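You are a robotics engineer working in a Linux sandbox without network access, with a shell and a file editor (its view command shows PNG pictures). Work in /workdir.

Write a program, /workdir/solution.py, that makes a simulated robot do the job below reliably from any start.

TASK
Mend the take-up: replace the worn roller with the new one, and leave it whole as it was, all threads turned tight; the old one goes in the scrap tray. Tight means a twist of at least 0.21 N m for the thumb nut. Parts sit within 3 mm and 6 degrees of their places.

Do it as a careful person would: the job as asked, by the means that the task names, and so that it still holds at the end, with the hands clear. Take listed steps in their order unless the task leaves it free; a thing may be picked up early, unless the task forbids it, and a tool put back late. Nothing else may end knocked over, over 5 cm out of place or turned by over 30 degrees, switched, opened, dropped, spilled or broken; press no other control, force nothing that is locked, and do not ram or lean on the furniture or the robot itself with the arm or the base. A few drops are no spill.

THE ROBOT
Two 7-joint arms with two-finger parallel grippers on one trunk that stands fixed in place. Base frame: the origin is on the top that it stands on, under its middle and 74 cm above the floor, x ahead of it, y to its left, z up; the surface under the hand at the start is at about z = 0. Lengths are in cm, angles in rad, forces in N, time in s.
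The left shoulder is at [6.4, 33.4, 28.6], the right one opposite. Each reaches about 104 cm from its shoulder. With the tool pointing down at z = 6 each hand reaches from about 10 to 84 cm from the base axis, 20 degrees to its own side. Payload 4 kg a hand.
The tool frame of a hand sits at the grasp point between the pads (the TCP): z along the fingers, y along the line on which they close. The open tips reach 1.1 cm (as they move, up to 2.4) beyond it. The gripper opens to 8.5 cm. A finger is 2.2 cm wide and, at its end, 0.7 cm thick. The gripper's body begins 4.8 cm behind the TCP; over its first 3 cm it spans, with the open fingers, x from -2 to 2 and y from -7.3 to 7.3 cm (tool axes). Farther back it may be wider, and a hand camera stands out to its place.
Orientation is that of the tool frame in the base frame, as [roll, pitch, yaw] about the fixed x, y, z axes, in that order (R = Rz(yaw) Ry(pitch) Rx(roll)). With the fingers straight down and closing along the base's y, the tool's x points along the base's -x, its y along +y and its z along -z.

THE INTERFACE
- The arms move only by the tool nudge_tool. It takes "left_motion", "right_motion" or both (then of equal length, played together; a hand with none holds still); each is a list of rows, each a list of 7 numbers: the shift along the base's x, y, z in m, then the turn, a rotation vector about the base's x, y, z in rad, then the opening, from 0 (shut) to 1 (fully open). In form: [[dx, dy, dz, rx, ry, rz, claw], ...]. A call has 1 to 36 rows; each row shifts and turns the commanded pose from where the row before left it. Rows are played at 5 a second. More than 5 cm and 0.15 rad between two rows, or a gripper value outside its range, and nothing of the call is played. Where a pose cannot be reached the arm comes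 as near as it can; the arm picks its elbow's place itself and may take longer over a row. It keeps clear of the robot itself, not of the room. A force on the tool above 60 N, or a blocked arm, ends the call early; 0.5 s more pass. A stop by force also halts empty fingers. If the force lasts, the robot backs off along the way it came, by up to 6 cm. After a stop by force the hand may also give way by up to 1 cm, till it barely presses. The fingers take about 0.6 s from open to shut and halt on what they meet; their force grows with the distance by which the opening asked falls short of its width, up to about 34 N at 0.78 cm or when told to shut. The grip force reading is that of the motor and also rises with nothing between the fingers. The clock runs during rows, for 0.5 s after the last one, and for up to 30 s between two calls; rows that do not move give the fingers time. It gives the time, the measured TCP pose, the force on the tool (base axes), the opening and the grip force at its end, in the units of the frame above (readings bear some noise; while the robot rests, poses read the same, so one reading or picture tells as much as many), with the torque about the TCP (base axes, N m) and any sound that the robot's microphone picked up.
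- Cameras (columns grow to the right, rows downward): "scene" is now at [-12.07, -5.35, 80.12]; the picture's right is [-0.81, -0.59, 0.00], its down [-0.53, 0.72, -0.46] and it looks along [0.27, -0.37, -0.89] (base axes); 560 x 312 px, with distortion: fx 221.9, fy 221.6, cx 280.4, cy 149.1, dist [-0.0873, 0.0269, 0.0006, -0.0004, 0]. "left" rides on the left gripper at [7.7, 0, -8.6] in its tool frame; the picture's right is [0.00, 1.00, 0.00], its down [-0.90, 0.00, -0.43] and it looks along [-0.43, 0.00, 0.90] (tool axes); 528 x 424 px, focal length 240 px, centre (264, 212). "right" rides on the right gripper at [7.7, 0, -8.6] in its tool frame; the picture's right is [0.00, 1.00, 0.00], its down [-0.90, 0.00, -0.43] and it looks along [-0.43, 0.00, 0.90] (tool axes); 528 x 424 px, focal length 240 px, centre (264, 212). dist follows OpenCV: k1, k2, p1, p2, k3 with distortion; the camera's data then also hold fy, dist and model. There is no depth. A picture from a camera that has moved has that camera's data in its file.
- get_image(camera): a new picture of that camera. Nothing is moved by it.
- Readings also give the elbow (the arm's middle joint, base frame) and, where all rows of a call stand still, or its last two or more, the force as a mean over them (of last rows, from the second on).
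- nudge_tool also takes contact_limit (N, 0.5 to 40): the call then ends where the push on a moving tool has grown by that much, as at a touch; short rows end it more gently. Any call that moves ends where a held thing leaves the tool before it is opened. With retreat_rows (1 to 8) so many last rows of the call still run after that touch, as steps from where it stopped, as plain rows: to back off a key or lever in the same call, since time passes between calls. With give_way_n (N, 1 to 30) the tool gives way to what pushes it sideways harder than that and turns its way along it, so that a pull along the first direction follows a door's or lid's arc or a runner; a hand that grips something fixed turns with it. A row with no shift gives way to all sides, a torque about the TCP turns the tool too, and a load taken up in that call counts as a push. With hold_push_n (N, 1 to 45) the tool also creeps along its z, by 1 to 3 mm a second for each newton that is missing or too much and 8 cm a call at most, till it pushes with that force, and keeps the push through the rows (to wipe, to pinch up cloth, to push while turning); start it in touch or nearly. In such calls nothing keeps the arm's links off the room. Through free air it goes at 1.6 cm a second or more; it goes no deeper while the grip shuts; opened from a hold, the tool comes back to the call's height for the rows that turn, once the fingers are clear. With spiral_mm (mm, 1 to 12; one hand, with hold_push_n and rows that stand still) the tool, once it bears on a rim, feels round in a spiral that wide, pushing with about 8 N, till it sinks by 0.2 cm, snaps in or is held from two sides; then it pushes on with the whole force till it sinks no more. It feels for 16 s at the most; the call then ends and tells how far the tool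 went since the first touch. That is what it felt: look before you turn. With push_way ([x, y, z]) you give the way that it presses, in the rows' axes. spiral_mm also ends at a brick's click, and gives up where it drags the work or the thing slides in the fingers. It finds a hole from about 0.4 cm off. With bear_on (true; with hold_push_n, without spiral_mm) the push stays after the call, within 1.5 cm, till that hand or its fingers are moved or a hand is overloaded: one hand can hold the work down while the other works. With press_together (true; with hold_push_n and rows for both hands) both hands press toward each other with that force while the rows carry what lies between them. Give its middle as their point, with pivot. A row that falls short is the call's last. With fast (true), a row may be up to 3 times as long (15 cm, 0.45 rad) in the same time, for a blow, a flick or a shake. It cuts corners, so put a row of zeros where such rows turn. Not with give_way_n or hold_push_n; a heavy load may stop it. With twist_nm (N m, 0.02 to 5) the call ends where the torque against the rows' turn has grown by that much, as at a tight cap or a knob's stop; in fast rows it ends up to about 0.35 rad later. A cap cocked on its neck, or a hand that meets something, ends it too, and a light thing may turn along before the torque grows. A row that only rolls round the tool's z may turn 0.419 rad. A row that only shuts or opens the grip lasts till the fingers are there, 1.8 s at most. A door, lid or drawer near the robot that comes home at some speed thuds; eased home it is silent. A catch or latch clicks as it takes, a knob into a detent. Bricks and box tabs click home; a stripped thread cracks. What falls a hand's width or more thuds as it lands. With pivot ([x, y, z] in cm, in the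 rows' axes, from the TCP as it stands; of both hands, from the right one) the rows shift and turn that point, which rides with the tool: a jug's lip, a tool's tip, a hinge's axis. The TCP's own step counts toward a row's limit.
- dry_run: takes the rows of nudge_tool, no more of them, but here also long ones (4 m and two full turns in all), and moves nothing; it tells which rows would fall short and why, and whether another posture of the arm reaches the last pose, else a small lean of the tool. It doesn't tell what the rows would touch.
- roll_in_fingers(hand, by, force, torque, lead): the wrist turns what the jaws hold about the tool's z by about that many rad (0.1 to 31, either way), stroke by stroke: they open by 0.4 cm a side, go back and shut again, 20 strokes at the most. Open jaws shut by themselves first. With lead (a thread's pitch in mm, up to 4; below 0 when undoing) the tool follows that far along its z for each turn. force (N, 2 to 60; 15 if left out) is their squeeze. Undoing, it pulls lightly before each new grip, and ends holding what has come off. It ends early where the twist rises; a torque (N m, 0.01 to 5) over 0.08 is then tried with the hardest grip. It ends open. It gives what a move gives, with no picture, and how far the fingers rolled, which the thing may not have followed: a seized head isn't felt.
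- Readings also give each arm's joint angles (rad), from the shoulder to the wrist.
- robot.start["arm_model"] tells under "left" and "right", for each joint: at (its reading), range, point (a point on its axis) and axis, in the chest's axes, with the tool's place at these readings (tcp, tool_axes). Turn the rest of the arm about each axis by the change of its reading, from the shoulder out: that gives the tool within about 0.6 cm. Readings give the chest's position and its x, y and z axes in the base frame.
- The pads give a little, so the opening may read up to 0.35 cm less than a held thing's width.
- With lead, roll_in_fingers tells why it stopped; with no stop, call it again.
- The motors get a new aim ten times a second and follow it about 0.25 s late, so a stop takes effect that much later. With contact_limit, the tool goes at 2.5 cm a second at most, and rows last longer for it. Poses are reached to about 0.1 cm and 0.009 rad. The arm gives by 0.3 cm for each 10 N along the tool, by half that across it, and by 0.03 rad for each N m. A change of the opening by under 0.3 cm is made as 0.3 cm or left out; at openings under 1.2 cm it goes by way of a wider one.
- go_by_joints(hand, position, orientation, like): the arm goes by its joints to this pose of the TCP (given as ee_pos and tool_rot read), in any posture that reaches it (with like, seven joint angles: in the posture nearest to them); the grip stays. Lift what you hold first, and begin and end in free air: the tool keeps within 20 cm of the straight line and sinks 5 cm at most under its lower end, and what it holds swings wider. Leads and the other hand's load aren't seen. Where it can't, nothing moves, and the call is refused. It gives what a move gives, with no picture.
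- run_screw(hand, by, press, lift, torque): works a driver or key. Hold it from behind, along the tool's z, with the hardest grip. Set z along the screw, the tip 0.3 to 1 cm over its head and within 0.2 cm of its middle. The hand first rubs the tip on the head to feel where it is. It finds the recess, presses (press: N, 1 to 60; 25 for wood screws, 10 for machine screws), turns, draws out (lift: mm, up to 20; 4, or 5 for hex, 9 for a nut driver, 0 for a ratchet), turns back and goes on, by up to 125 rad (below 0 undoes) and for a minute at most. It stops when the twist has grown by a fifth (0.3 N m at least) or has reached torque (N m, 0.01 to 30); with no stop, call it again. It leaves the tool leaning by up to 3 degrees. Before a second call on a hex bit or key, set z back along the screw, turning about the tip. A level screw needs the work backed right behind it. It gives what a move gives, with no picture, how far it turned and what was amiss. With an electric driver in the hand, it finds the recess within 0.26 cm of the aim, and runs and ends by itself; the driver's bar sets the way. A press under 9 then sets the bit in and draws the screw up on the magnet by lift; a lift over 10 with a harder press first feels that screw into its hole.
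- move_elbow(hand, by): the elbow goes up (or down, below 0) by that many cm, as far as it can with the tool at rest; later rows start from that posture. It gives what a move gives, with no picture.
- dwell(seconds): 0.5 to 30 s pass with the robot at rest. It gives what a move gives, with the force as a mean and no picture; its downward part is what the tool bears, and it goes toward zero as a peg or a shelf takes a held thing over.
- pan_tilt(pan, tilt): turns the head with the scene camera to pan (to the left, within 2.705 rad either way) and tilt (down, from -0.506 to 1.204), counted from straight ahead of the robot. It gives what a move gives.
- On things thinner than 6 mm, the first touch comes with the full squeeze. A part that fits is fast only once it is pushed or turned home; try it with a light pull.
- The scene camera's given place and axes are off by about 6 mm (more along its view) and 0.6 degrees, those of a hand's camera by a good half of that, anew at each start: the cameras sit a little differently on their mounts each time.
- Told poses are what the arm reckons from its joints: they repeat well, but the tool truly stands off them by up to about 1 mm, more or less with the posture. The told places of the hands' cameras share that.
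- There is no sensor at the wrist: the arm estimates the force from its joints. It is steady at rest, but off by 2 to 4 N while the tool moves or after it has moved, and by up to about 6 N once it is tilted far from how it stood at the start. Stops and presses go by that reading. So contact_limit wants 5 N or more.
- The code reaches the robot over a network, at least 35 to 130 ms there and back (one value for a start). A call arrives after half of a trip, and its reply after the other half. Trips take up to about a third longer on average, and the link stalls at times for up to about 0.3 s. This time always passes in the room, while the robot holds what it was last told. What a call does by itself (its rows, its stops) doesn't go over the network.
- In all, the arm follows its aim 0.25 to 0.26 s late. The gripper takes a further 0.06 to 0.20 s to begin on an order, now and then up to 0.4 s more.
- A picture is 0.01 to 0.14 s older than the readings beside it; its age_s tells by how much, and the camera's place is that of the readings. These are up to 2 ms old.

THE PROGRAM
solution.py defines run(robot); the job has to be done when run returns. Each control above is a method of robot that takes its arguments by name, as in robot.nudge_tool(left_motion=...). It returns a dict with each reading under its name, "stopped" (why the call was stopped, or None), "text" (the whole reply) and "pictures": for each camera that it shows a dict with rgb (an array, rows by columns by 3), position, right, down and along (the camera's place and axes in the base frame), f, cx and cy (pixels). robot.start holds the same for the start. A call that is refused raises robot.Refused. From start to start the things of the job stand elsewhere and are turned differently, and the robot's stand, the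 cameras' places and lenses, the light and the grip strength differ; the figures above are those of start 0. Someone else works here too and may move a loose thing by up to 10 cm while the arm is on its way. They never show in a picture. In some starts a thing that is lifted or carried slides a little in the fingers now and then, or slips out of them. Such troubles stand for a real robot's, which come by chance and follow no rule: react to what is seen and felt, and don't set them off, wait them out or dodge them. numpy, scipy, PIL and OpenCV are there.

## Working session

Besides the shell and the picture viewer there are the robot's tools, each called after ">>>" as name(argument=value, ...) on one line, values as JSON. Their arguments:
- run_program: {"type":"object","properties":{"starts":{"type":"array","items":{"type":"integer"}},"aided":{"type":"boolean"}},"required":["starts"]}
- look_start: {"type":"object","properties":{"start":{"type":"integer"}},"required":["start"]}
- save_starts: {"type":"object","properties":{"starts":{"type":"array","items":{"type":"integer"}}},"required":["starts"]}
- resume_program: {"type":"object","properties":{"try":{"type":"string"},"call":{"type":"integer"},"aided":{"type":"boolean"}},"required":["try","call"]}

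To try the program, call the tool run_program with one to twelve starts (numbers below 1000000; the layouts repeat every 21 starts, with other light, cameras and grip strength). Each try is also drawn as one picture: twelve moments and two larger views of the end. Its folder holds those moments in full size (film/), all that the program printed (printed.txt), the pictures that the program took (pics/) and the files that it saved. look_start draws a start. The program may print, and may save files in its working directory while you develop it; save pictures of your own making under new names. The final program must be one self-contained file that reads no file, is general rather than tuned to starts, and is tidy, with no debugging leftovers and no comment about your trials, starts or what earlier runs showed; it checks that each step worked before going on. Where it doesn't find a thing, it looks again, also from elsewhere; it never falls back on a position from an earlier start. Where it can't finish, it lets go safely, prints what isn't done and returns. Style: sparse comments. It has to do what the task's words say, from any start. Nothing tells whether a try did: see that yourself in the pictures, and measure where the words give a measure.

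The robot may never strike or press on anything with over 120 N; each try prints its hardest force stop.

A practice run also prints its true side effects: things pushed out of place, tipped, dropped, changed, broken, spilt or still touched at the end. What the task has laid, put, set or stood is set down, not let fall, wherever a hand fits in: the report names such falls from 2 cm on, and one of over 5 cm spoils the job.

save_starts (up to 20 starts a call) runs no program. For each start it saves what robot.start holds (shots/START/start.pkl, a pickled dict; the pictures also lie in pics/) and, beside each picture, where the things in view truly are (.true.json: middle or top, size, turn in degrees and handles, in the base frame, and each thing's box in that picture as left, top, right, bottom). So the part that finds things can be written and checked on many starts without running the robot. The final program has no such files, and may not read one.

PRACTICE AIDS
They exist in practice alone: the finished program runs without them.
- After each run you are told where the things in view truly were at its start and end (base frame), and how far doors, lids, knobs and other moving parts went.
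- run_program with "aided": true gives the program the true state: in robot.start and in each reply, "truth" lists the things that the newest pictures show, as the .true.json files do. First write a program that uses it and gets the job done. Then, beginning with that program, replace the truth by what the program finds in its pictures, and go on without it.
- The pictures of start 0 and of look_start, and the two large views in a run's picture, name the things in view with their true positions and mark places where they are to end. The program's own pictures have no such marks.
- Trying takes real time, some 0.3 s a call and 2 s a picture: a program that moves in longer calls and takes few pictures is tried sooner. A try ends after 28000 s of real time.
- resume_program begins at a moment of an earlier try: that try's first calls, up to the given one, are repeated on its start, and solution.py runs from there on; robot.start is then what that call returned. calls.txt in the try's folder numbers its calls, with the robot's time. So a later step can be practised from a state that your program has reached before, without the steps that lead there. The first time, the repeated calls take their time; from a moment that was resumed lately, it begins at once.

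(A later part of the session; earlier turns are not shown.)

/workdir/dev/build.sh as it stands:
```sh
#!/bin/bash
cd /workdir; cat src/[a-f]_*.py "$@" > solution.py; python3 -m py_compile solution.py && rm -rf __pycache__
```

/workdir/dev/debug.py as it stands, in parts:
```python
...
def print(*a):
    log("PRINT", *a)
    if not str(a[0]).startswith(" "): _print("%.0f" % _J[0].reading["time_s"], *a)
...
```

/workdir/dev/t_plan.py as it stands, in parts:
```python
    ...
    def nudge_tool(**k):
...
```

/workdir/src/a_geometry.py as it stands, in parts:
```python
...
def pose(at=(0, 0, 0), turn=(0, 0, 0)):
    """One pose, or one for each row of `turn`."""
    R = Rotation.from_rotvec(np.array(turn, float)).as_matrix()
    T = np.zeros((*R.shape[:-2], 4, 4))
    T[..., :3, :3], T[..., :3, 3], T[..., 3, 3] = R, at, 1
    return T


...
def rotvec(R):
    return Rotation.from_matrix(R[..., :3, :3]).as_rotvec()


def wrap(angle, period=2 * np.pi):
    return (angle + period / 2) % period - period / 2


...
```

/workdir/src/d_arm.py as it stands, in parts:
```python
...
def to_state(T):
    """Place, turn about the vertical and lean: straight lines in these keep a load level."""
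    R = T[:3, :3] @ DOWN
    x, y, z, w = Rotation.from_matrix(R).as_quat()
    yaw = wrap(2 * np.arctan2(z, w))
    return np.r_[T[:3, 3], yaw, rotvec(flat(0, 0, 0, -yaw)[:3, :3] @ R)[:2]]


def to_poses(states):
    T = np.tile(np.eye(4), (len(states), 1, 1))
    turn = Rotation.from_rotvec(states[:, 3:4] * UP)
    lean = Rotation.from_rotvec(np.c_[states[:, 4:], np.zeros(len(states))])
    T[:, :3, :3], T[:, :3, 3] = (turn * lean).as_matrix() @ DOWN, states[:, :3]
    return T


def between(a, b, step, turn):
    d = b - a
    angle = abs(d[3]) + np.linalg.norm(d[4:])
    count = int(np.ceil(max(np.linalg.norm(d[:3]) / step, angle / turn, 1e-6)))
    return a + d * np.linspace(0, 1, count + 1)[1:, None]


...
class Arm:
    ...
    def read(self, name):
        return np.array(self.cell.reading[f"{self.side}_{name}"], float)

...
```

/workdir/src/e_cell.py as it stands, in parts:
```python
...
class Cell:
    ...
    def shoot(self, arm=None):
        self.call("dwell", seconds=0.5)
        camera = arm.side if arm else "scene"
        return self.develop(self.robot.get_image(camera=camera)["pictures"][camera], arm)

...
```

>>> resume_program(try="038_start115", call=490)

```text
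start 115: the program ran to its end; ended at 948 s after 18 calls; force stops 0; side effects: none; picture: runs/041_start115/film.png
truly, at the start (base frame, cm): take-up frame middle [14.4, -17.7, 6.5], turned -76.0 degrees; new roller middle [26.6, -34.4, 2.1], turned -7.0 degrees; steel roller middle [14.4, -17.7, 7.9], turned -76.0 degrees; bridge bar middle [14.4, -17.7, 10.7], turned -76.0 degrees; thumb nut middle [12.6, -10.4, 12.4], turned -76.0 degrees; thumb nut middle [16.3, -25.0, 12.4], turned -76.0 degrees; worn roller middle [14.4, -17.7, 3.7], turned -76.0 degrees; scrap tray top [47.2, -39.0, 0.4], turned -45.0 degrees; take-up leaflet middle [51.6, -14.7, 13.3], turned -40.0 degrees; scrap tray middle [47.2, -39.0, 1.4], turned -45.0 degrees
truly, at the end (base frame, cm): take-up frame middle [14.5, -17.7, 6.5], turned -76.0 degrees; new roller middle [14.4, -17.7, 3.7], turned -76.0 degrees; steel roller middle [14.4, -17.7, 7.9], turned -76.0 degrees; bridge bar middle [14.4, -17.7, 10.7], turned -76.0 degrees; thumb nut middle [12.6, -10.4, 12.4], turned 40.0 degrees; thumb nut middle [16.3, -25.0, 13.1], turned -134.0 degrees; worn roller middle [47.3, -39.0, 2.5], turned -45.0 degrees; scrap tray top [47.2, -39.0, 0.4], turned -45.0 degrees; take-up leaflet middle [51.6, -14.7, 13.3], turned -40.0 degrees; scrap tray middle [47.2, -39.0, 1.4], turned -45.0 degrees
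m here; it does with the tool turned by
-2.03 left hand would fall short: row 1, 2, 3, 4 (row 1: the arm would meet the other arm; short by 0.5 cm and 0.663 rad; no clear posture reaches the last pose from here; it does with the tool turned by [-
-1.53 left hand would fall short: row 1, 2, 3, 4 (row 1: the arm would meet the other arm; short by 0.5 cm and 0.489 rad; no clear posture reaches the last pose from here; it does with the tool turned by [-
-1.03 left hand would fall short: row 1, 2, 3 (row 1: the arm would meet the other arm; short by 0.8 cm and 0.506 rad; another posture of the arm reaches the last pose)
-0.53 left hand would fall short: row 1, 2 (row 1: the arm would meet the other arm; short by 1.5 cm and 0.506 rad; another posture of the arm reaches the last pose)
-0.03 left hand would fall short: row 1 (row 1: the arm would meet the other arm; short by 0.6 cm and 0.017 rad; another posture of the arm reaches the last pose)
0.47 left hand would fall short: row 1, 2 (row 1: the arm would meet the other arm; short by 1.0 cm and 0.332 rad; no clear posture reaches the last pose from here; it does with the tool turned by [-0.227,
0.97 left hand would fall short: row 1, 2, 3 (row 1: the arm would meet the other arm; short by 0.6 cm and 0.349 rad; no clear posture reaches the last pose from here; it does with the tool turned by [0.14
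1.47 left hand would fall short: row 1, 2, 3, 4 (row 1: the arm would meet the other arm; short by 0.4 cm and 0.349 rad; another posture of the arm reaches the last pose)
1.97 left hand would fall short: row 1, 2, 3, 4 (row 1: the arm would meet the other arm; short by 0.4 cm and 0.541 rad; another posture of the arm reaches the last pose)
2.47 left hand would fall short: row 1, 2, 3, 4, 5 (row 1: the arm would meet the other arm; short by 0.3 cm and 0.489 rad; another posture of the arm reaches the last pose)
2.97 left hand would fall short: row 1, 2, 3, 4, 5, 6 (row 1: the arm would meet the other arm; short by 0.2 cm and 0.454 rad; no clear posture reaches the last pose from here; it does with the tool turned
-2.81 left hand would fall short: row 1, 2, 3, 4, 5, 6, 7 (row 1: the arm would meet the other arm; short by 0.2 cm and 0.454 rad; no clear posture reaches the last pose from here; it does with the tool tur
-2.31 left hand would fall short: row 1, 2, 3, 4, 5, 6, 7 (row 1: the arm would meet the other arm; short by 0.2 cm and 0.541 rad; no clear posture reaches the last pose from here; it does with the tool tur
```

```bash
cd /workdir; cut -c1-230 runs/041_start115/printed.txt | head -12; ls runs | tail -5
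```

```text
left [16.02, -24.79, 21.51] [3.122, -0.037, -0.026] [1.728, 0.764, 0.665, 1.136, -0.426, 1.344, -1.1] [2.11, 3.88, 58.69]
right [47.46, -68.6, 38.02] [-3.14, 0.0, -0.523] [2.267, -0.607, 2.848, 0.801, 0.168, 1.751, 0.138] [22.7, -50.2, 63.29]
state [ 16.02 -24.79  21.51  -0.03  -0.02  -0.04]
2.26 left hand would fall short: row 1, 2, 3, 4, 5, 6, 7 (row 1: the arm would meet the other arm; short by 0.3 cm and 0.663 rad; another posture of the arm reaches the last pose)
2.76 left hand would fall short: row 1, 2, 3, 4, 5, 6, 7 (row 1: the arm would meet the other arm; short by 0.3 cm and 0.576 rad; no clear posture reaches the last pose from here; it does with the tool tur
-3.03 left hand would fall short: row 1, 2, 3, 4, 5, 6 (row 1: the arm would meet the other arm; short by 0.3 cm and 0.593 rad; no clear posture reaches the last pose from here; it does with the tool turned
-2.53 left hand would fall short: row 1, 2, 3, 4, 5 (row 1: the arm would meet the other arm; short by 0.4 cm and 0.628 rad; no clear posture reaches the last pose from here; it does with the tool turned by
-2.03 left hand would fall short: row 1, 2, 3, 4 (row 1: the arm would meet the other arm; short by 0.5 cm and 0.663 rad; no clear posture reaches the last pose from here; it does with the tool turned by [-
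-1.53 left hand would fall short: row 1, 2, 3, 4 (row 1: the arm would meet the other arm; short by 0.5 cm and 0.489 rad; no clear posture reaches the last pose from here; it does with the tool turned by [-
-1.03 left hand would fall short: row 1, 2, 3 (row 1: the arm would meet the other arm; short by 0.8 cm and 0.506 rad; another posture of the arm reaches the last pose)
-0.53 left hand would fall short: row 1, 2 (row 1: the arm would meet the other arm; short by 1.5 cm and 0.506 rad; another posture of the arm reaches the last pose)
-0.03 left hand would fall short: row 1 (row 1: the arm would meet the other arm; short by 0.6 cm and 0.017 rad; another posture of the arm reaches the last pose)
038_start118
039_start109
039_start115
039_start118
041_start115
```

```bash
cd /workdir; cat > /tmp/probe115.py <<'E'

def run(robot):
    np.set_printoptions(precision=2, suppress=True, linewidth=150)
    def show(tag, r):
        print(tag, r["right_ee_pos"], r["right_tool_rot"], r["right_joint angles"], r["right_elbow"], r["time_s"], [l for l in r["text"].split("\n") if not l.startswith(("left", "right", "chest", "head", "time_s", "stopped", "stops so"))])
    r = robot.dwell(seconds=0.5)
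    show("now", r)
    def T_of(r): return pose(np.array(r["right_ee_pos"], float), Rotation.from_euler("xyz", r["right_tool_rot"]).as_rotvec())
    def rows(poses):
        poses = np.array(poses)
        shifts = np.diff((poses[:, :3, 3] - poses[0, :3, 3]).round(2), axis=0) / 100
        turns = rotvec(poses[1:, :3, :3] @ poses[:-1, :3, :3].transpose(0, 2, 1))
        return np.c_[shifts, turns, np.full(len(shifts), 0.6)].tolist()
    def line(r, xyz):
        a = to_state(T_of(r)); b = np.r_[xyz, a[3:]]
        return robot.nudge_tool(right_motion=rows(to_poses(np.vstack([a, between(a, b, 4, 0.14)]))))
    sh = np.array([6.4, -33.4, 0])
    way = np.array([np.cos(-0.71), np.sin(-0.71), 0])
    for dist, like in ((33, [0.71, 0, 0, 1.6, 0, 1.5, 0]), (33, [0.71, 0.1, 0, 1.6, 0, 1.5, 1.0]), (45, [0.71, 0.35, 0, 1.2, 0, 1.55, 0]), (52, [0.71, 0.6, 0, 0.8, 0, 1.7, 0])):
        r = line(r, sh + dist * way + (0, 0, 40)); show("at %d" % dist, r)
        try:
            r = robot.go_by_joints(hand="right", position=list(r["right_ee_pos"]), orientation=list(r["right_tool_rot"]), like=like); show(" gbj", r)
        except robot.Refused as e:
            print("refused", e)
    r = line(r, (47.46, -68.6, 38)); show("rest", r)
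E
dev/build.sh /tmp/probe115.py
```

```text
(no output)
```

>>> resume_program(try="038_start115", call=490)

```text
start 115: the program ran to its end; ended at 972 s after 10 calls; force stops 0; side effects: none; picture: runs/042_start115/film.png
truly, at the start (base frame, cm): take-up frame middle [14.4, -17.7, 6.5], turned -76.0 degrees; new roller middle [26.6, -34.4, 2.1], turned -7.0 degrees; steel roller middle [14.4, -17.7, 7.9], turned -76.0 degrees; bridge bar middle [14.4, -17.7, 10.7], turned -76.0 degrees; thumb nut middle [12.6, -10.4, 12.4], turned -76.0 degrees; thumb nut middle [16.3, -25.0, 12.4], turned -76.0 degrees; worn roller middle [14.4, -17.7, 3.7], turned -76.0 degrees; scrap tray top [47.2, -39.0, 0.4], turned -45.0 degrees; take-up leaflet middle [51.6, -14.7, 13.3], turned -40.0 degrees; scrap tray middle [47.2, -39.0, 1.4], turned -45.0 degrees
truly, at the end (base frame, cm): take-up frame middle [14.5, -17.7, 6.5], turned -76.0 degrees; new roller middle [14.4, -17.7, 3.7], turned -76.0 degrees; steel roller middle [14.4, -17.7, 7.9], turned -76.0 degrees; bridge bar middle [14.4, -17.7, 10.7], turned -76.0 degrees; thumb nut middle [12.6, -10.4, 12.4], turned 40.0 degrees; thumb nut middle [16.3, -25.0, 13.1], turned -134.0 degrees; worn roller middle [47.3, -39.0, 2.5], turned -45.0 degrees; scrap tray top [47.2, -39.0, 0.4], turned -45.0 degrees; take-up leaflet middle [51.6, -14.7, 13.3], turned -40.0 degrees; scrap tray middle [47.2, -39.0, 1.4], turned -45.0 degrees
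now [47.46, -68.6, 38.02] [-3.14, 0.0, -0.523] [2.267, -0.607, 2.848, 0.801, 0.168, 1.751, 0.138] [22.7, -50.2, 63.29] 947.6 []
at 33 [31.39, -54.91, 40.0] [-3.14, -0.002, -0.523] [1.808, -0.04, 2.562, 1.529, 0.021, 1.58, 0.23] [7.99, -33.89, 70.6] 949.5 []
 gbj [31.41, -54.89, 40.05] [3.142, -0.003, -0.523] [1.742, -0.038, 2.491, 1.531, 0.023, 1.578, 0.227] [7.89, -33.9, 70.62] 954.8 []
at 33 [31.41, -54.88, 39.95] [3.142, -0.003, -0.523] [1.742, -0.038, 2.491, 1.534, 0.023, 1.576, 0.227] [7.89, -33.9, 70.62] 955.5 []
 gbj [31.4, -54.86, 39.98] [3.142, -0.002, -0.523] [1.731, -0.038, 2.48, 1.532, 0.023, 1.578, 0.225] [7.89, -33.9, 70.62] 960.7 []
at 45 [40.48, -62.78, 39.95] [3.142, -0.002, -0.525] [1.95, -0.394, 2.433, 1.162, 0.253, 1.669, 0.023] [13.4, -47.0, 67.61] 962.8 []
 gbj [40.4, -62.78, 39.97] [-3.14, 0.0, -0.527] [-0.194, 0.41, 0.881, 1.162, -0.318, 1.703, 0.463] [22.71, -37.09, 67.0] 969.1 []
at 52 [45.84, -67.29, 40.02] [-3.142, 0.002, -0.527] [-0.372, 0.604, 0.829, 0.838, -0.449, 1.841, 0.449] [28.39, -42.5, 62.89] 970.0 []
 gbj [45.81, -67.3, 40.04] [-3.14, -0.002, -0.527] [-0.309, 0.639, 1.021, 0.848, -0.564, 1.871, 0.515] [30.09, -41.6, 62.02] 971.3 []
rest [47.44, -68.6, 38.02] [-3.142, 0.002, -0.527] [-0.342, 0.693, 0.997, 0.813, -0.592, 1.854, 0.504] [31.39, -42.99, 60.6] 972.1 []
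```

```bash
cd /workdir; python3 - <<'E'
s=open('/tmp/probe115.py').read()
s=s.replace("((33, [0.71, 0, 0, 1.6, 0, 1.5, 0]), (33, [0.71, 0.1, 0, 1.6, 0, 1.5, 1.0]), (45, [0.71, 0.35, 0, 1.2, 0, 1.55, 0]), (52, [0.71, 0.6, 0, 0.8, 0, 1.7, 0]))","((33, [-0.71, 0, 0, 1.6, 0, 1.5, 0]), (38, [-0.71, 0.15, 0, 1.4, 0, 1.5, 0]), (45, [-0.71, 0.35, 0, 1.2, 0, 1.55, 0]))")
s+='''
    r = robot.move_elbow(hand="right", by=20); show("elbow", r)
    T = pose(np.array(r["left_ee_pos"], float), Rotation.from_euler("xyz", r["left_tool_rot"]).as_rotvec())
    a = to_state(T)
    for d in np.arange(-3, 3.1, 1):
        states = [a, np.r_[16.3, -25, 23, a[3] + d, 0, 0], np.r_[16.3, -25, 14.8, a[3] + d, 0, 0]]
        fine = [np.array(states[:1])] + [between(p, q, 15, 0.7) for p, q in zip(states, states[1:])]
        t = robot.dry_run(left_motion=rows(to_poses(np.vstack(fine))))["text"]
        print("%.2f" % wrap(a[3] + d), t[:110].replace("\\n", " "))
'''
open('/tmp/probe115.py','w').write(s)
E
dev/build.sh /tmp/probe115.py
```

```text
(no output)
```

>>> resume_program(try="038_start115", call=490)

```text
start 115: the program ran to its end; ended at 969 s after 16 calls; force stops 0; side effects: none; picture: runs/043_start115/film.png
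truly, at the start (base frame, cm): take-up frame middle [14.4, -17.7, 6.5], turned -76.0 degrees; new roller middle [26.6, -34.4, 2.1], turned -7.0 degrees; steel roller middle [14.4, -17.7, 7.9], turned -76.0 degrees; bridge bar middle [14.4, -17.7, 10.7], turned -76.0 degrees; thumb nut middle [12.6, -10.4, 12.4], turned -76.0 degrees; thumb nut middle [16.3, -25.0, 12.4], turned -76.0 degrees; worn roller middle [14.4, -17.7, 3.7], turned -76.0 degrees; scrap tray top [47.2, -39.0, 0.4], turned -45.0 degrees; take-up leaflet middle [51.6, -14.7, 13.3], turned -40.0 degrees; scrap tray middle [47.2, -39.0, 1.4], turned -45.0 degrees
truly, at the end (base frame, cm): take-up frame middle [14.5, -17.7, 6.5], turned -76.0 degrees; new roller middle [14.4, -17.7, 3.7], turned -76.0 degrees; steel roller middle [14.4, -17.7, 7.9], turned -76.0 degrees; bridge bar middle [14.4, -17.7, 10.7], turned -76.0 degrees; thumb nut middle [12.6, -10.4, 12.4], turned 40.0 degrees; thumb nut middle [16.3, -25.0, 13.1], turned -134.0 degrees; worn roller middle [47.3, -39.0, 2.5], turned -45.0 degrees; scrap tray top [47.2, -39.0, 0.4], turned -45.0 degrees; take-up leaflet middle [51.6, -14.7, 13.3], turned -40.0 degrees; scrap tray middle [47.2, -39.0, 1.4], turned -45.0 degrees
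now [47.46, -68.6, 38.02] [-3.14, 0.0, -0.523] [2.267, -0.607, 2.848, 0.801, 0.168, 1.751, 0.138] [22.7, -50.2, 63.29] 947.6 []
at 33 [31.39, -54.91, 40.0] [-3.14, -0.002, -0.523] [1.808, -0.04, 2.562, 1.529, 0.021, 1.58, 0.23] [7.99, -33.89, 70.6] 949.5 []
 gbj [31.38, -54.97, 40.04] [3.139, -0.002, -0.524] [1.349, -0.052, 2.058, 1.536, 0.047, 1.578, 0.187] [7.1, -34.9, 70.6] 957.0 []
at 38 [35.23, -58.12, 39.91] [3.142, 0.002, -0.524] [1.559, -0.274, 2.026, 1.4, 0.244, 1.618, -0.03] [7.29, -43.8, 69.28] 957.9 []
 gbj [35.21, -58.09, 39.91] [3.14, 0.0, -0.524] [-0.824, 0.175, -0.141, 1.372, 0.026, 1.597, 0.162] [10.5, -38.69, 69.99] 964.7 []
at 45 [40.55, -62.78, 40.02] [3.14, 0.003, -0.524] [-0.792, 0.354, -0.129, 1.129, 0.047, 1.663, 0.152] [15.79, -43.7, 68.1] 965.6 []
 gbj [40.53, -62.78, 40.0] [3.14, 0.0, -0.524] [-0.794, 0.351, -0.129, 1.133, 0.047, 1.66, 0.152] [15.69, -43.6, 68.11] 966.5 []
rest [47.53, -68.55, 37.99] [3.14, 0.002, -0.524] [-0.752, 0.606, -0.106, 0.785, 0.063, 1.756, 0.154] [23.08, -49.71, 63.21] 967.6 []
elbow [47.43, -68.55, 37.98] [3.14, 0.0, -0.524] [-0.754, 0.602, -0.106, 0.792, 0.065, 1.749, 0.154] [23.01, -49.68, 63.31] 968.4 []
-3.03 left hand would fall short: row 1, 2, 3, 4, 5, 6 (row 1: the arm would meet the other arm; short by 0.1 cm and
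-2.03 left hand would fall short: row 1, 2, 3, 4 (row 1: the arm would meet the other arm; short by 0.2 cm and 0.314
-1.03 left hand would fall short: row 1, 2, 3 (row 1: the arm would meet the other arm; short by 0.2 cm and 0.122 ra
-0.03 every row is in reach
0.97 every row is in reach
1.97 left hand would fall short: row 3, 4 (row 3: the arm would meet the other arm; short by 0.2 cm and 0.227 rad; 
2.97 left hand would fall short: row 3, 4, 5, 6 (row 3: the arm would meet the other arm; short by 0.0 cm and 0.052
```

```bash
cd /workdir; cat runs/038_start109/printed.txt; cat src/a_geometry.py; cat dev/ed.py; grep -n "wall" -r dev/*.py src/*.py | cut -c1-170
```

```text
Trying again: the bridge bar is not where it was.
Stopped: no arm can take the bridge bar where it has to go. Not done: put in the bridge bar; screw the second thumb nut on tight; screw the first thumb nut on tight.
"""Mend the take-up: swap its worn roller for the new one. Lengths are in cm."""
import contextlib
import copy
import functools
import itertools

import cv2
import numpy as np
from scipy.spatial import ConvexHull
from scipy.spatial.transform import Rotation

UP = np.array([0.0, 0.0, 1.0])


class Trouble(Exception):
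    """A step did not work out."""


class Setback(Trouble):
    """A try at a step did not work out, and another one may."""


# ---------------------------------------------------------------- poses and solids

def pose(at=(0, 0, 0), turn=(0, 0, 0)):
    """One pose, or one for each row of `turn`."""
    R = Rotation.from_rotvec(np.array(turn, float)).as_matrix()
    T = np.zeros((*R.shape[:-2], 4, 4))
    T[..., :3, :3], T[..., :3, 3], T[..., 3, 3] = R, at, 1
    return T


def flat(x, y, z=0.0, yaw=0.0):
    return pose((x, y, z), (0, 0, yaw))


def inv(T):
    return np.linalg.inv(T)


def carry(T, points):
    """Points moved by one pose, or by each of a stack of poses."""
    return points @ T[..., :3, :3].swapaxes(-1, -2) + (T[:3, 3] if T.ndim == 2 else T[:, None, :3, 3])


def heading(T):
    return np.arctan2(T[1, 0], T[0, 0])


def rotvec(R):
    return Rotation.from_matrix(R[..., :3, :3]).as_rotvec()


def wrap(angle, period=2 * np.pi):
    return (angle + period / 2) % period - period / 2


def unit(v):
    return v / np.maximum(np.linalg.norm(v, axis=-1, keepdims=True), 1e-9)


def onto(a, b):
    """The least turn that takes one direction onto another."""
    axis = np.cross(a, b)
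    return unit(axis + (1e-8, 0, 0)) * np.arctan2(np.linalg.norm(axis), np.dot(a, b))


def gap(A, B):
    return np.linalg.norm(A[:3, 3] - B[:3, 3])


def raised(T, by):
    return pose(UP * by) @ T


class Solid:
    """A convex piece: its corners, face planes and edges."""

    def __init__(self, corners, colour=None, drawn=True):
        self.corners, self.colour, self.drawn = np.array(corners, float), colour, drawn
        self.middle = self.corners.mean(0)
        self.radius = np.linalg.norm(self.corners - self.middle, axis=1).max()
        hull = ConvexHull(self.corners)
        self.planes = np.unique(hull.equations.round(5) + 0.0, axis=0)
        self.edges = []
        for i, j in itertools.product(range(len(hull.simplices) if drawn else 0), range(3)):
            k = hull.neighbors[i, j]
            n, m = hull.equations[i, :3], hull.equations[k, :3]
            if i < k and n @ m < 0.9999:
                a, b = self.corners[np.delete(hull.simplices[i], j)]
                self.edges.append((a, b, n, m))


def corners(x, y, z):
    return np.array(list(itertools.product(x, y, z)), float)


def box(x, y, z, colour=None, drawn=True):
    return Solid(corners(x, y, z), colour, drawn)


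def ring(radius, count=24):
    a = np.arange(count) * 2 * np.pi / count
    return np.stack([np.cos(a), np.sin(a)], 1) * np.reshape(radius, (-1, 1))


def rod(axis, span, radius, colour=None, at=(0, 0, 0), drawn=True, sides=24):
    ends = [np.insert(ring(radius, sides), axis, s, axis=1) for s in span]
    return Solid(np.vstack(ends) + at, colour, drawn)


def limb(a, b, radius):
    ball = radius * unit(np.delete(corners(*[(-1, 0, 1)] * 3), 13, axis=0))
    return Solid(np.vstack([a + ball, b + ball]), drawn=False)


def loop(points, normal):
    """Edges of a closed outline that is drawn on a face."""
    return [(a, b, normal, normal) for a, b in zip(points, np.roll(points, -1, 0))]


def circle(x, y, z, radius, side=1):
    return loop(np.insert(ring(radius, 16), 2, 0, axis=1) + (x, y, z), UP * side)


def rim(points, z, side):
    """Edges of a level outline, counterclockwise, between a top or bottom face and its walls."""
    return [(a, b, n, unit(np.cross(b - a, UP))) for a, b, n, _ in loop(np.insert(points, 2, z, axis=1), UP * side)]


def rounded(x, y, radius):
    arcs = ring(radius, 24)[1::2]
    return arcs + np.sign(arcs) * (x - radius, y - radius)


def facing(rows, eye):
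    """Which edge points face an eye at this place, or at each of these places."""
    a, b = (eye @ n.T > (rows[:, :3] * n).sum(1) for n in (rows[:, 6:9], rows[:, 9:12]))
    return np.where(rows[:, 12] > 0, a | b, a != b)


class Shape:
    """Solids, with points along their edges for matching to pictures."""

    def __init__(self, solids, outlines=(), spacing=0.25):
        self.solids, self.outlines = solids, list(outlines)
        self.colours = np.array([s.colour or "" for s in solids])
        self.corners = np.vstack([s.corners for s in solids])
        self.low, self.high = self.corners.min(0), self.corners.max(0)
        rows = []
        for a, b, n, m in [e for s in solids for e in s.edges] + self.outlines:
            count = int(np.ceil(np.linalg.norm(b - a) / spacing))
            crease = not 0.8 < n @ m < 0.99999
            for t in (np.arange(count) + 0.5) / count:
                rows.append(np.r_[a + t * (b - a), unit(b - a), n, m, crease])
        self.rows = np.array(rows).reshape(-1, 13)
        self.sparse = np.random.default_rng(0).permutation(self.rows)[:240]

    def depth(self, eye, points, shrink=0.0):
        """Where the sight lines to the points first meet each solid (1 is at the point)."""
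        first, sight = np.full((len(self.solids), len(points)), np.inf), points - eye
        lines = unit(sight)
        for row, s in zip(first, self.solids):
            to_middle = s.middle - eye
            near = np.flatnonzero(to_middle @ to_middle - (lines @ to_middle) ** 2 < (s.radius + 0.1) ** 2)
            start = s.planes[:, :3] @ eye + s.planes[:, 3] + shrink
            slope = sight[near] @ s.planes[:, :3].T
            t = -start / np.where(np.abs(slope) < 1e-9, 1e-9, slope)
            enter = np.where(slope < -1e-9, t, 0).max(1)
            hit = enter < np.where(slope >= -1e-9, t, np.inf).min(1)
            row[near[hit]] = enter[hit]
        return first

    def distance(self, points, within):
        """A lower bound of each point's distance, close where it is under `within`."""
        d = np.linalg.norm(np.maximum(np.maximum(self.low - points, points - self.high), 0), axis=-1)
        near = d < within
        if near.any():
            p = points[near]
            exact = np.min([(p @ s.planes[:, :3].T + s.planes[:, 3]).max(-1) for s in self.solids], 0)
            d[near] = np.where(d[near] > 0, np.maximum(d[near], exact), exact)
        return d


def distances(points, members, within=2.0):
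    """How far each point is from the nearest of these (shape, pose) pairs."""
    return np.min([shape.distance(carry(inv(T), points), within) for shape, T in members], 0)


def heights(points, members):
    """The same, with the bench top counted in."""
    return np.minimum(points[..., 2], distances(points, members))


def joined(members):
    """One shape out of several, each at its pose."""
    solids = [Solid(carry(T, s.corners), s.colour, s.drawn) for shape, T in members for s in shape.solids]
    outlines = [(carry(T, a), carry(T, b), T[:3, :3] @ n, T[:3, :3] @ m)
                for shape, T in members for a, b, n, m in shape.outlines]
    return Shape(solids, outlines)
def sub(p,a,b,n=1):
    p='/workdir/'+p; s=open(p).read(); assert s.count(a)>=1,(p,a); assert n is None or s.count(a)==n,(p,a,s.count(a)); open(p,'w').write(s.replace(a,b))
def between(p,a,b,new):
    p='/workdir/'+p; s=open(p).read(); i=s.index(a); k=s.index(b,i); open(p,'w').write(s[:i]+new+s[k:])
A,B,C,D,E,F='src/a_geometry.py','src/b_models.py','src/c_vision.py','src/d_arm.py','src/e_cell.py','src/f_job.py'
G='dev/debug.py'
dev/debug.py:81:    if j.leaflet.T is not None: j.wall = j.wall_behind(j.leaflet)
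dev/offline.py:42:    j.wall=j.wall_behind(j.leaflet)
dev/x6.py:8:        for sh,T in j.fixtures+j.placed(*j.parts[1:])+j.wall: draw(sh,T,(0,0,0))
src/a_geometry.py:127:    """Edges of a level outline, counterclockwise, between a top or bottom face and its walls."""
src/b_models.py:43:    walls = rim(ring(1.6, 16), 1.1, 1)
src/b_models.py:44:    flanks = [(a, a - 1.38 * UP, n, m) for (a, _, _, n), (*_, m) in zip(walls[1:] + walls, walls)]
src/b_models.py:52:    walls = [np.vstack([foot[side], top[side]]) for side in ([0, 1], [2, 3], [0, 2], [1, 3])]
src/b_models.py:53:    solids = [Solid(np.vstack([w, w - 0.4 * np.sign(w) * (1, 1, 0)]), "red", drawn=False) for w in walls]
src/e_cell.py:34:        self.wall = []
src/e_cell.py:59:        return self.fixtures + self.wall + [(self.other(arm).body(at_rest), np.eye(4))] + self.placed(arm.load, *skip)
src/e_cell.py:232:        unseen = unseen[distances(unseen, self.fixtures + self.wall + self.screens(thing)) > 1]
src/e_cell.py:343:        self.wall = self.wall_behind(self.leaflet)
src/e_cell.py:353:    def wall_behind(self, leaflet):
src/f_job.py:56:        return functools.partial(distances, members=self.fixtures + self.wall + self.placed(part), within=7)
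```

```bash
cd /workdir; cat src/b_models.py; cat dev/offline.py dev/t_moved.py
```

```text
# ---------------------------------------------------------------- what things look like

STUD_X, STUD_TOP, POST_TOP, PITCH, THREAD = 7.5, 12.9, 10.1, 0.15, 0.9
TIGHT = 0.21  # N m


def frame_shape():
    solids = [box((-10, 10), (-5.47, 5.47), (0, 1.57), "green")]
    for s in (-1, 1):
        post = [corners((s * 6.6, s * 8.4), (-3, 3), (1.57, 9.1)),
                corners((s * 6.83, s * 8.4), (-3, 3), (POST_TOP,))]
        solids += [Solid(np.vstack(post), "green"),
                   rod(2, (POST_TOP, STUD_TOP - 0.05), 0.37, None, (s * STUD_X, 0, 0))]
        for t in (-1, 1):
            lip = [corners((s * 5.55, s * 6.6), (t * 2.15, t * 3), (1.57, 8.8)),
                   corners((s * 5.55, s * 6.6), (t * 2.45, t * 3), (9.75,))]
            solids.append(Solid(np.vstack(lip), "green"))
    return Shape(solids)


def roller_shape(colour):
    solids = [Solid(np.vstack([corners((s * 5.33, s * 6.55), (-2.11, 2.11), (-1.91, 1.91)),
                               corners((s * 5.33, s * 6.55), (-1.91, 1.91), (-2.11, 2.11))]), "cream")
              for s in (-1, 1)]
    if colour == "brown":
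        solids += [rod(0, (s * 1.73, s * 4.95), 1.9, colour) for s in (-1, 1)]
        solids.append(rod(0, (-1.73, 1.73), 1.8, "cream"))
    else:
        solids.append(rod(0, (-4.95, 4.95), 1.9, colour))
    return Shape(solids)


def bar_shape():
    holes = [e for s in (-1, 1) for t in (-1, 1) for e in circle(s * STUD_X, 0, t * 0.6, 0.5, t)]
    return Shape([box((-9, 9), (-1.49, 1.49), (-0.6, 0.6), "yellow")], holes)


def nut_shape():
    star = ring(1.57 - 0.09 * np.cos(np.arange(48) * np.pi / 3), 48)
    outlines = rim(star, 1.1, 1) + rim(star, -0.28, -1) + circle(0, 0, 1.1, 0.45) + circle(0, 0, -1.1, 0.45, -1)
    walls = rim(ring(1.6, 16), 1.1, 1)
    flanks = [(a, a - 1.38 * UP, n, m) for (a, _, _, n), (*_, m) in zip(walls[1:] + walls, walls)]
    outlines += 2 * flanks  # short as they are, they tell its tilt
    return Shape([rod(2, (-0.28, 1.1), 1.5, "dark", drawn=False), rod(2, (-1.1, -0.28), 0.8)],
                 outlines, spacing=0.15)


def tray_shape():
    foot, top = corners((-8.75, 8.75), (-4.75, 4.75), (0,)), corners((-9.25, 9.25), (-5.25, 5.25), (2.8,))
    walls = [np.vstack([foot[side], top[side]]) for side in ([0, 1], [2, 3], [0, 2], [1, 3])]
    solids = [Solid(np.vstack([w, w - 0.4 * np.sign(w) * (1, 1, 0)]), "red", drawn=False) for w in walls]
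    return Shape(solids + [box((-8.7, 8.7), (-4.7, 4.7), (0, 0.4), "red", drawn=False)],
                 rim(rounded(9.25, 5.25, 1), 2.8, 1) + rim(rounded(8.75, 4.75, 1), 0, -1))


def leaflet_shape():
    """A card that leans on its strut, with the three boldest of its figures."""
    card = pose((0, -9.65, 0), (np.radians(63.1), 0, 0))
    sheet = carry(card, corners((-21, 21), (0, 29.7), (0,)))
    figures = [((-18.5, -11.5), (16.5, 21.5)), ((-8.5, 3.5), (3, 10)), ((6, 19.3), (3, 10.5))]
    solids = [Solid(carry(card, corners(x, y, (0, 0.02))), "ink", drawn=False) for x, y in figures]
    solids += [Solid(carry(card, corners((8.5, 17), (5.3, 8), (0, 0.04))), "yellow", drawn=False),
               Solid(np.vstack([sheet, corners((-21, 21), (9.65,), (0,))]), drawn=False)]
    return Shape(solids, loop(sheet[[0, 2, 3, 1]], card[:3, 2]), spacing=1.0)


def mast_shape():
    return Shape([rod(2, (0, 9), 5.2, at=(-1, 0, 0), drawn=False, sides=12),
                  box((-13, 8.4), (-3.2, 3.2), (8.8, 12.8), drawn=False),
                  limb(np.array([-1.5, 0, 12.6]), np.array([-15.5, 0, 73]), 2.6)])


def tip_reach(width):
    """How far the finger tips stand beyond the TCP at this opening."""
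    return 1.1 + 5.3 * (np.sqrt(1 - (width / 11.43 - 0.085) ** 2) - 0.752)


@functools.lru_cache(None)
def gripper_shape(width):
    w, tip = width / 2, tip_reach(width)
    palm = [corners((-1.6, 1.6), (-3.3, 3.3), (-5.2,)), np.insert(ring(3.9, 12), 2, -8.0, axis=1)]
    solids = [Solid(np.vstack(palm), drawn=False)]
    for s in (-1, 1):
        link = [(w + 0.1, tip - 3.9), (w + 1.3, tip - 3.0), (w + 3.2, tip - 4.3), (6.3, -8), (0.6, -8)]
        solids += [box((-1.15, 1.15), (s * w, s * (w + 1.2)), (tip - 3.9, tip), drawn=False),
                   Solid([(x, s * y, z) for x in (-1.95, 1.95) for y, z in link], drawn=False)]
    return Shape(solids)


def hand_balls(width):
    """The hand, its camera and the wrist as balls: x, y, z, radius in the tool frame."""
    w, tip = width / 2, tip_reach(width)
    balls = [(0, 0, -9, 4.0), (0, 0, -13, 4.5), (0, 0, -18, 4.6), (0, 0, -24, 4.8), (0, 0, -31, 5.5),
             (7.6, 0, -9.8, 1.7), (-4.2, 0, -8.8, 1.6), (-4.2, 0, -11, 1.6)]
    for s in (-1, 1):
        balls += [(x, s * (w + 0.4), tip - back, 0.4 + 0.1 * (back > 1))
                  for x in (-0.7, 0.7) for back in (0.4, 1.5, 2.6)]
        balls += [(0, s * (w + 1.7), tip - 4.9, 1.7), (-0.7, s * 5.3, -7, 1.9), (0.7, s * 5.3, -7, 1.9)]
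    return np.array(balls)


DOWN = np.diag([1.0, -1.0, -1.0])


def tool_pose(at, yaw, pitch=0.0):
    """Fingers down and the camera toward yaw; pitch lifts the camera's side."""
    T = flat(*at, yaw)
    T[:3, :3] = T[:3, :3] @ DOWN
    return T @ pose(turn=(0, pitch, 0))


def grasps(yaws, leans, pitches, backs, shifts=(0,), height=0.0):
    """Tool poses in a part's frame (angles in degrees), and the cost of each one's poorer hold."""
    options = list(itertools.product(np.radians(yaws), np.radians(leans), np.radians(pitches), backs, shifts))
    poses = [pose((shift, 0, height), (lean, 0, 0)) @ tool_pose((0, 0, 0), yaw, pitch) @ pose(-back * UP)
             for yaw, lean, pitch, back, shift in options]
    return np.array(poses), np.array([2 * (back - backs[0]) + 4 * abs(shift) for *_, back, shift in options])


class Thing:
    """A thing on the bench. Its pose T is in the base frame, or in its holder's if it has one."""

    def __init__(self, name, shape, period=np.pi, sides=UP[None]):
        self.name, self.shape, self.period = name, shape, period
        self.attitudes = np.array([pose(-(shape.corners @ up).min() * UP, onto(up, UP)) for up in sides])
        self.rest = self.attitudes[0]
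        self.size = np.linalg.norm((shape.high - shape.low)[:2])
        self.spins = np.eye(4)[None]
        self.T = self.holder = None

    @property
    def where(self):
        return self.T if self.holder is None else self.holder.where @ self.T

    @property
    def known(self):
        return self.T is not None and (not isinstance(self.holder, Thing) or self.holder.known)

    @property
    def askew(self):
        return self.holder is None and not np.allclose(self.T, self.resting(self.T), atol=0.01)

    def put(self, where, holder=None):
        self.T, self.holder = where if holder is None else inv(holder.where) @ where, holder

    def resting(self, T):
        """The nearest pose in which it lies on the bench with one of its sides up."""
        *up, height = max(self.attitudes[:, 2], key=lambda row: row[:3] @ T[2, :3])
        return pose((*T[:2, 3], height), rotvec(T @ pose(turn=onto(up, T[2, :3]))))


class Part(Thing):
    """A part of the take-up. Its middle is at the entry height when it meets the frame from above.

    It comes to rest there at its slot and is fast at its seat. It looks the same after each of its rolls.
    """

    tumbles = pose(turn=np.radians([(0, 0, 0), (45, 0, 0), (90, 0, 0), (180, 0, 0), (0, 90, 0)]))

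    def __init__(self, name, shape, width, holds, seat, entry, rolls=1, period=np.pi, rim_sides=4):
        super().__init__(name, shape, period, np.vstack([UP, np.insert(ring(1, rim_sides), 2, 0, axis=1), -UP]))
        self.width, (self.grasps, self.grasp_costs), self.seat, self.entry = width, holds, seat, entry
        self.rolls = pose(turn=corners(np.arange(rolls) * 2 * np.pi / rolls, (0,), (0,)))
        counts = np.ceil((shape.high - shape.low) / 2.5).astype(int) + 1
        self.bulk = corners(*[np.linspace(*span) for span in zip(shape.low, shape.high, counts)])
        self.outline = self.bulk[self.bulk[:, 2] == shape.low[2]] * (1, 1, 0)
        self.flesh = np.vstack([0.2 * s.middle + 0.8 * s.corners[::1 + len(s.corners) // 20]
                                for s in shape.solids if s.colour])
        self.looseness = 0.8 / np.sqrt((shape.high ** 2).sum() - shape.high ** 2)
        self.booked, self.slot = None, seat

    @property
    def topples(self):
        """By how many quarter turns it is from upright."""
        return round(1 - self.where[2, 2])

    @property
    def proud(self):
        """How far it stands above its seat."""
        return self.T[2, 3] - self.seat[2, 3]

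    def lying(self, topples):
        return [rest for rest in self.attitudes if round(1 - rest[2, 2]) == topples]

    def upright(self, T):
        return max(T @ self.rolls, key=lambda same: same[2, 2])


def roller(name, colour, height):
    pitches = (0, -8, 8, -16, 16, -25, 25, -35, 35, -45, 45)
    holds = grasps((0, 180), (0, -12, 12, -24, 24), pitches, (1.3, 1.7), (0, -3.3, 3.3))
    return Part(name, roller_shape(colour), 3.75, holds, flat(0, 0, height), POST_TOP + 2.1, rolls=4)


def bridge_bar():
    holds = grasps((0, 180), (0,), (0, -12, 12, -24, 24, -36, 36), (2.0, 2.3, 2.6), (0, -3, 3, -6, 6))
    return Part("bridge bar", bar_shape(), 3.0, holds, flat(0, 0, POST_TOP + 0.6), STUD_TOP + 0.6, rolls=2)


def thumb_nut(name, end):
    pitches = [s * p for p in (0, 20, 35, 45, 55, 90, 125, 135, 145, 180) for s in (-1, 1)][1:-1]
    holds = grasps(np.arange(16) * 22.5, (0,), pitches, (1.4, 1.8, 2.2, 2.6), height=0.35)
    seat = flat(end * STUD_X, 0, POST_TOP + 2.3)
    nut = Part(name, nut_shape(), 3.15, holds, seat, STUD_TOP + 1.1, period=np.pi / 4, rim_sides=16)
    nut.slot, nut.spins = raised(seat, THREAD), pose(turn=corners((0,), (0,), np.arange(6) * nut.period / 6))
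    return nut
import json,pickle,glob,os,sys,time
for f in('a_geometry','b_models','c_vision'):
    if os.path.exists(f'/workdir/src/{f}.py'): exec(compile(open(f'/workdir/src/{f}.py').read(),f,'exec'))
MOUNT=np.eye(4); MOUNT[:3,:3]=Rotation.from_matrix(np.array([[0,1,0],[-0.9026,0,-0.4305],[-0.4305,0,0.9026]]).T).as_matrix(); MOUNT[:3,3]=[7.7,0,-8.6]
def picture(path):
    d=json.load(open(path[:-3]+'json')); d['rgb']=cv2.imread(path)[...,::-1].copy(); return d
def campose(d):
    T=np.eye(4); T[:3,:3]=Rotation.from_matrix(np.array([d['right'],d['down'],d['along']]).T).as_matrix(); T[:3,3]=d['position']; return T
def truth(st):
    out={}
    for c in('scene','left','right'):
        for o in json.load(open(f'/workdir/shots/{st}/pics/000_{c}.true.json'))['things']:
            if 'centre' in o: out[o['name']]=flat(*o['centre'][:2],o['centre'][2] if o['name'] in('new roller','bridge bar') else 0,np.radians(o['yaw']))
    out.setdefault('scrap tray',flat(25.8,-31,0,-np.pi/2) if st in(8,19) else flat(47.2,-39,0,-np.pi/4))
    return out
exec(compile(open('/workdir/src/d_arm.py').read(),'d_arm','exec'))
class Fake: pass
def fake_cell(st):
    c=Fake(); c.robot=Fake(); c.robot.start=c.reading=pickle.load(open(f'/workdir/shots/{st}/start.pkl','rb'))
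    c.arms={k:Arm(c,k) for k in('left','right')}; return c
MAST=mast_shape(); I4=np.eye(4)
def start_shots(st):
    c=fake_cell(st); out={}
    for cam,p in c.reading['pictures'].items():
        scr=[(MAST,I4)]+[(a.column,I4) for a in c.arms.values()]+[(gripper_shape(8.5),a.tool) if k==cam else (a.body(),I4) for k,a in c.arms.items()]
        out[cam]=Shot(p,scr,I4); out[cam].rgb=p['rgb']
    return out
def hand_shot(path,width,fix=I4):
    p=picture(path); tool=campose(p)@inv(MOUNT); s=Shot(p,[(gripper_shape(round(width,1)),tool),(MAST,I4)],fix); s.tool=tool; s.rgb=p['rgb']; return s
def overlay(shot,items,sc=2,screens=()):
    im=cv2.resize((np.clip(shot.tone**2-0.02,0,1)*255).astype(np.uint8)[...,::-1].copy(),None,fx=sc,fy=sc,interpolation=cv2.INTER_CUBIC)
    for k,(sh,T) in enumerate(items):
        _,uv,n=shot.edges(sh,T,items[:k]+items[k+1:]+list(screens))
        for q in uv: cv2.circle(im,tuple(np.round(((q+0.5)*sc-0.5)*16).astype(int)),12,[(0,0,255),(255,0,0),(255,0,255),(0,255,255),(255,255,0),(0,255,0)][k%6],-1,cv2.LINE_AA,4)
    return im
def whole_shape():
    return joined([(frame_shape(),I4),(roller_shape('brown'),flat(0,0,3.7)),(roller_shape('shiny'),flat(0,0,7.9)),(bar_shape(),flat(0,0,10.7))]+[(nut_shape(),flat(s*7.5,0,12.4)) for s in(-1,1)])
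for f in('e_cell','f_job'): exec(compile(open(f'/workdir/src/{f}.py').read(),f,'exec'))
def true_job(st):
    r=Fake(); r.start=pickle.load(open(f'/workdir/shots/{st}/start.pkl','rb')); j=Job(r); t=truth(st)
    j.leaflet.T,j.frame.T,j.tray.T,j.new.T=[t[k] for k in('take-up leaflet','take-up frame','scrap tray','new roller')]
    j.wall=j.wall_behind(j.leaflet)
    for a in j.arms: a.rest=j.resting_pose(a)
    j.worker=max(j.arms,key=lambda arm:np.linalg.norm((arm.shoulder-j.frame.T[:3,3])[:2])); return j
def load_job(path):
    src=open('/workdir/dev/debug.py').read(); a=src.index('def _restore'); exec(src[a:src.index('_STATE = None')],globals())
    d=pickle.load(open(path,'rb')); r=Fake(); r.start=d['start']; j=Job(r); _restore(j,d); return j
src=open('/workdir/dev/t_plan.py').read(); exec(src[:src.index("if __name__")])
def body(j,out):
    """Each loose part is shifted by up to 10 cm when it is about to be taken."""
    rng=np.random.default_rng(st+int(os.environ.get('SEED',0))); j.book_places(); ap=j.approach; done=set()
    def approach(arm,part,grasp,then=()):
        if part.holder is None and part not in done:
            done.add(part)
            for _ in range(200):
                a=rng.uniform(0,7); T=flat(*(rng.uniform(4,10)*np.array([np.cos(a),np.sin(a)])))@part.T
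                r=j.room(part)(carry(T,part.bulk)).min()
                if 0.5<r<2.5 and sample(j.bench_margins(),(T[:2,3]-GROUND[0,0,:2])[None,None])[0,0]>2: break
            part.put(T); out.append('(m%.1f)'%r); raise Setback('')
        return ap(arm,part,grasp,then)
    j.approach=approach
    for name,f in list(j.steps())[2:]: f()
for st in map(int,sys.argv[1:]): simulate(st,body=body)
```

```bash
cd /workdir; tail -32 runs/038_start109/calls.txt | awk '{printf "%s %s %s; ", $1,$2,$4}' | sed 's/nudge_tool/N/g; s/dry_run/D/g; s/get_image/I/g; s/dwell/w/g'; echo; ls runs/038_start109/pics/*.png | tail -8; python3 - <<'E'
import cv2,glob,numpy as np
fs=sorted(glob.glob('/workdir/runs/038_start109/pics/*.png'))[-6:]
ims=[cv2.resize(cv2.imread(f),(440,353)) for f in fs]
cv2.imwrite('/tmp/m.png',np.vstack([np.hstack(ims[:3]),np.hstack(ims[3:])]))
E
cat dev/t_plan.py
```

```text
330 683.3 w; 331 683.4 I; 332 691.9 N; 333 692.1 D; 334 699.9 N; 335 706.1 N; 336 710.9 N; 337 713.6 N; 338 716.0 N; 339 717.1 w; 340 717.2 I; 341 721.9 D; 342 723.9 N; 343 725.0 w; 344 725.0 I; 345 733.6 N; 346 733.7 D; 347 735.7 N; 348 740.2 N; 349 743.0 N; 350 745.4 N; 351 746.4 w; 352 746.5 I; 353 751.5 D; 354 759.3 N; 355 763.2 N; 356 764.3 w; 357 764.4 I; 358 771.5 D; 359 772.7 N; 360 772.8 D; 361 777.6 N; 
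runs/038_start109/pics/354_left.png
runs/038_start109/pics/359_left.png
runs/038_start109/pics/370_right.png
runs/038_start109/pics/375_right.png
runs/038_start109/pics/385_right.png
runs/038_start109/pics/389_right.png
runs/038_start109/pics/398_right.png
runs/038_start109/pics/403_right.png
exec(open('/workdir/dev/offline.py').read())
import builtins
def simulate(st,tweak=None,body=None):
    t0=time.time(); j=true_job(st); R=j.robot; j.reading=dict(j.reading); out=[]
    j.map_bench(start_shots(st).values())
    if tweak: tweak(j)
    def nudge_tool(**k):
        for arm in j.arms:
            rows=k.get(arm.side+'_motion')
            if rows is None: continue
            T=arm.tool
            for r in rows: T[:3,3]+=np.array(r[:3])*100; T[:3,:3]=pose(turn=r[3:6])[:3,:3]@T[:3,:3]
            w=rows[-1][6]*8.5
            if w==0: w=min(j.parts,key=lambda p:gap(p.where,T)).width
            j.reading.update({arm.side+'_ee_pos':T[:3,3],arm.side+'_tool_rot':Rotation.from_matrix(T[:3,:3]).as_euler('xyz'),arm.side+'_gripper_width':w,arm.side+'_elbow':arm.posture(T[None])[0][0],'stopped':None,'text':''})
        return j.reading
    R.nudge_tool=nudge_tool; R.dry_run=lambda **k:{'text':'every row is in reach'}; R.Refused=ValueError
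    j.run_down=lambda n,s:setattr(n,'T',n.seat) or True; j.shoot=lambda arm=None:None; j.recover=lambda p:[j.put_aside(a) if a.load else j.withdraw(a) for a in j.arms]; j.match=lambda t,s:(1.0,t.where); j.lower=lambda arm,tool,p:arm.slide(tool)
    im=np.full((440,400,3),255,np.uint8); px=lambda P:np.c_[(50-P[:,1])*3.5,(75-P[:,0])*3.5].astype(np.int32)
    m=j.bench_margins(); im[cv2.remap(m,*np.float32(np.meshgrid(np.arange(400),np.arange(440))[::-1]*np.array(-1/3.5)+np.array([75+80,50+80])[:,None,None]),cv2.INTER_NEAREST)>0]=(200,230,200)
    def draw(sh,T,col): cv2.polylines(im,[cv2.convexHull(px(carry(T,sh.corners[carry(T,sh.corners)[:,2]<15])))],True,col,1)
    for sh,T in j.fixtures+j.placed(*j.parts[1:]): draw(sh,T,(0,0,0))
    tilt=lambda T:round(np.degrees(np.arccos(min(1,-T[2,2]))))
    lift,release,take=j.lift,j.release,j.take_nut
    def lift2(arm,p): out.append(f'{p.name[:3]}{arm.side[0].upper()}{tilt(arm.tool)}'); return lift(arm,p)
    def release2(arm,p,g):
        out[-1]+=f'/{tilt(arm.tool)}'; release(arm,p,g)
        if g.base is not j.frame: draw(p.shape,p.where,{'wor':(0,80,160),'new':(255,0,0),'bri':(0,200,220),'ste':(120,120,120)}.get(p.name[:3],(255,0,255)))
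    def take2(n,s): r=take(n,s); out.append('%d'%np.degrees(r)); return r
    pd=j.plan_push; j.hunt=lambda *a:None
    def pd2(p): r=pd(p); out.append(f'push{r[0].side[0].upper()}{tilt(r[1])}'); return r
    j.plan_push=pd2
    j.lift,j.release,j.take_nut=lift2,release2,take2
    globals()['print']=lambda *a:out.append('['+a[0][14:]+']')
    try:
        j.take_turn(j.worker)
        if body: body(j,out)
        else:
            j.book_places(); out.append(''.join('B' if p.booked is not None else '-' for p in j.parts[1:]))
            for name,f in list(j.steps())[2:]: f()
        [j.stand_down(a) for a in j.arms]
    except Trouble as e: out.append('FAIL '+str(e))
    cv2.putText(im,str(st),(5,20),0,0.7,(0,0,255),2); cv2.imwrite(f'/tmp/plan{st}.png',im[:400]); builtins.print(st,*out,'%.0fs'%(time.time()-t0),flush=True)
    globals()['print']=builtins.print
    return j
if __name__=='__main__':
    for st in map(int,sys.argv[1:]): simulate(st)
```

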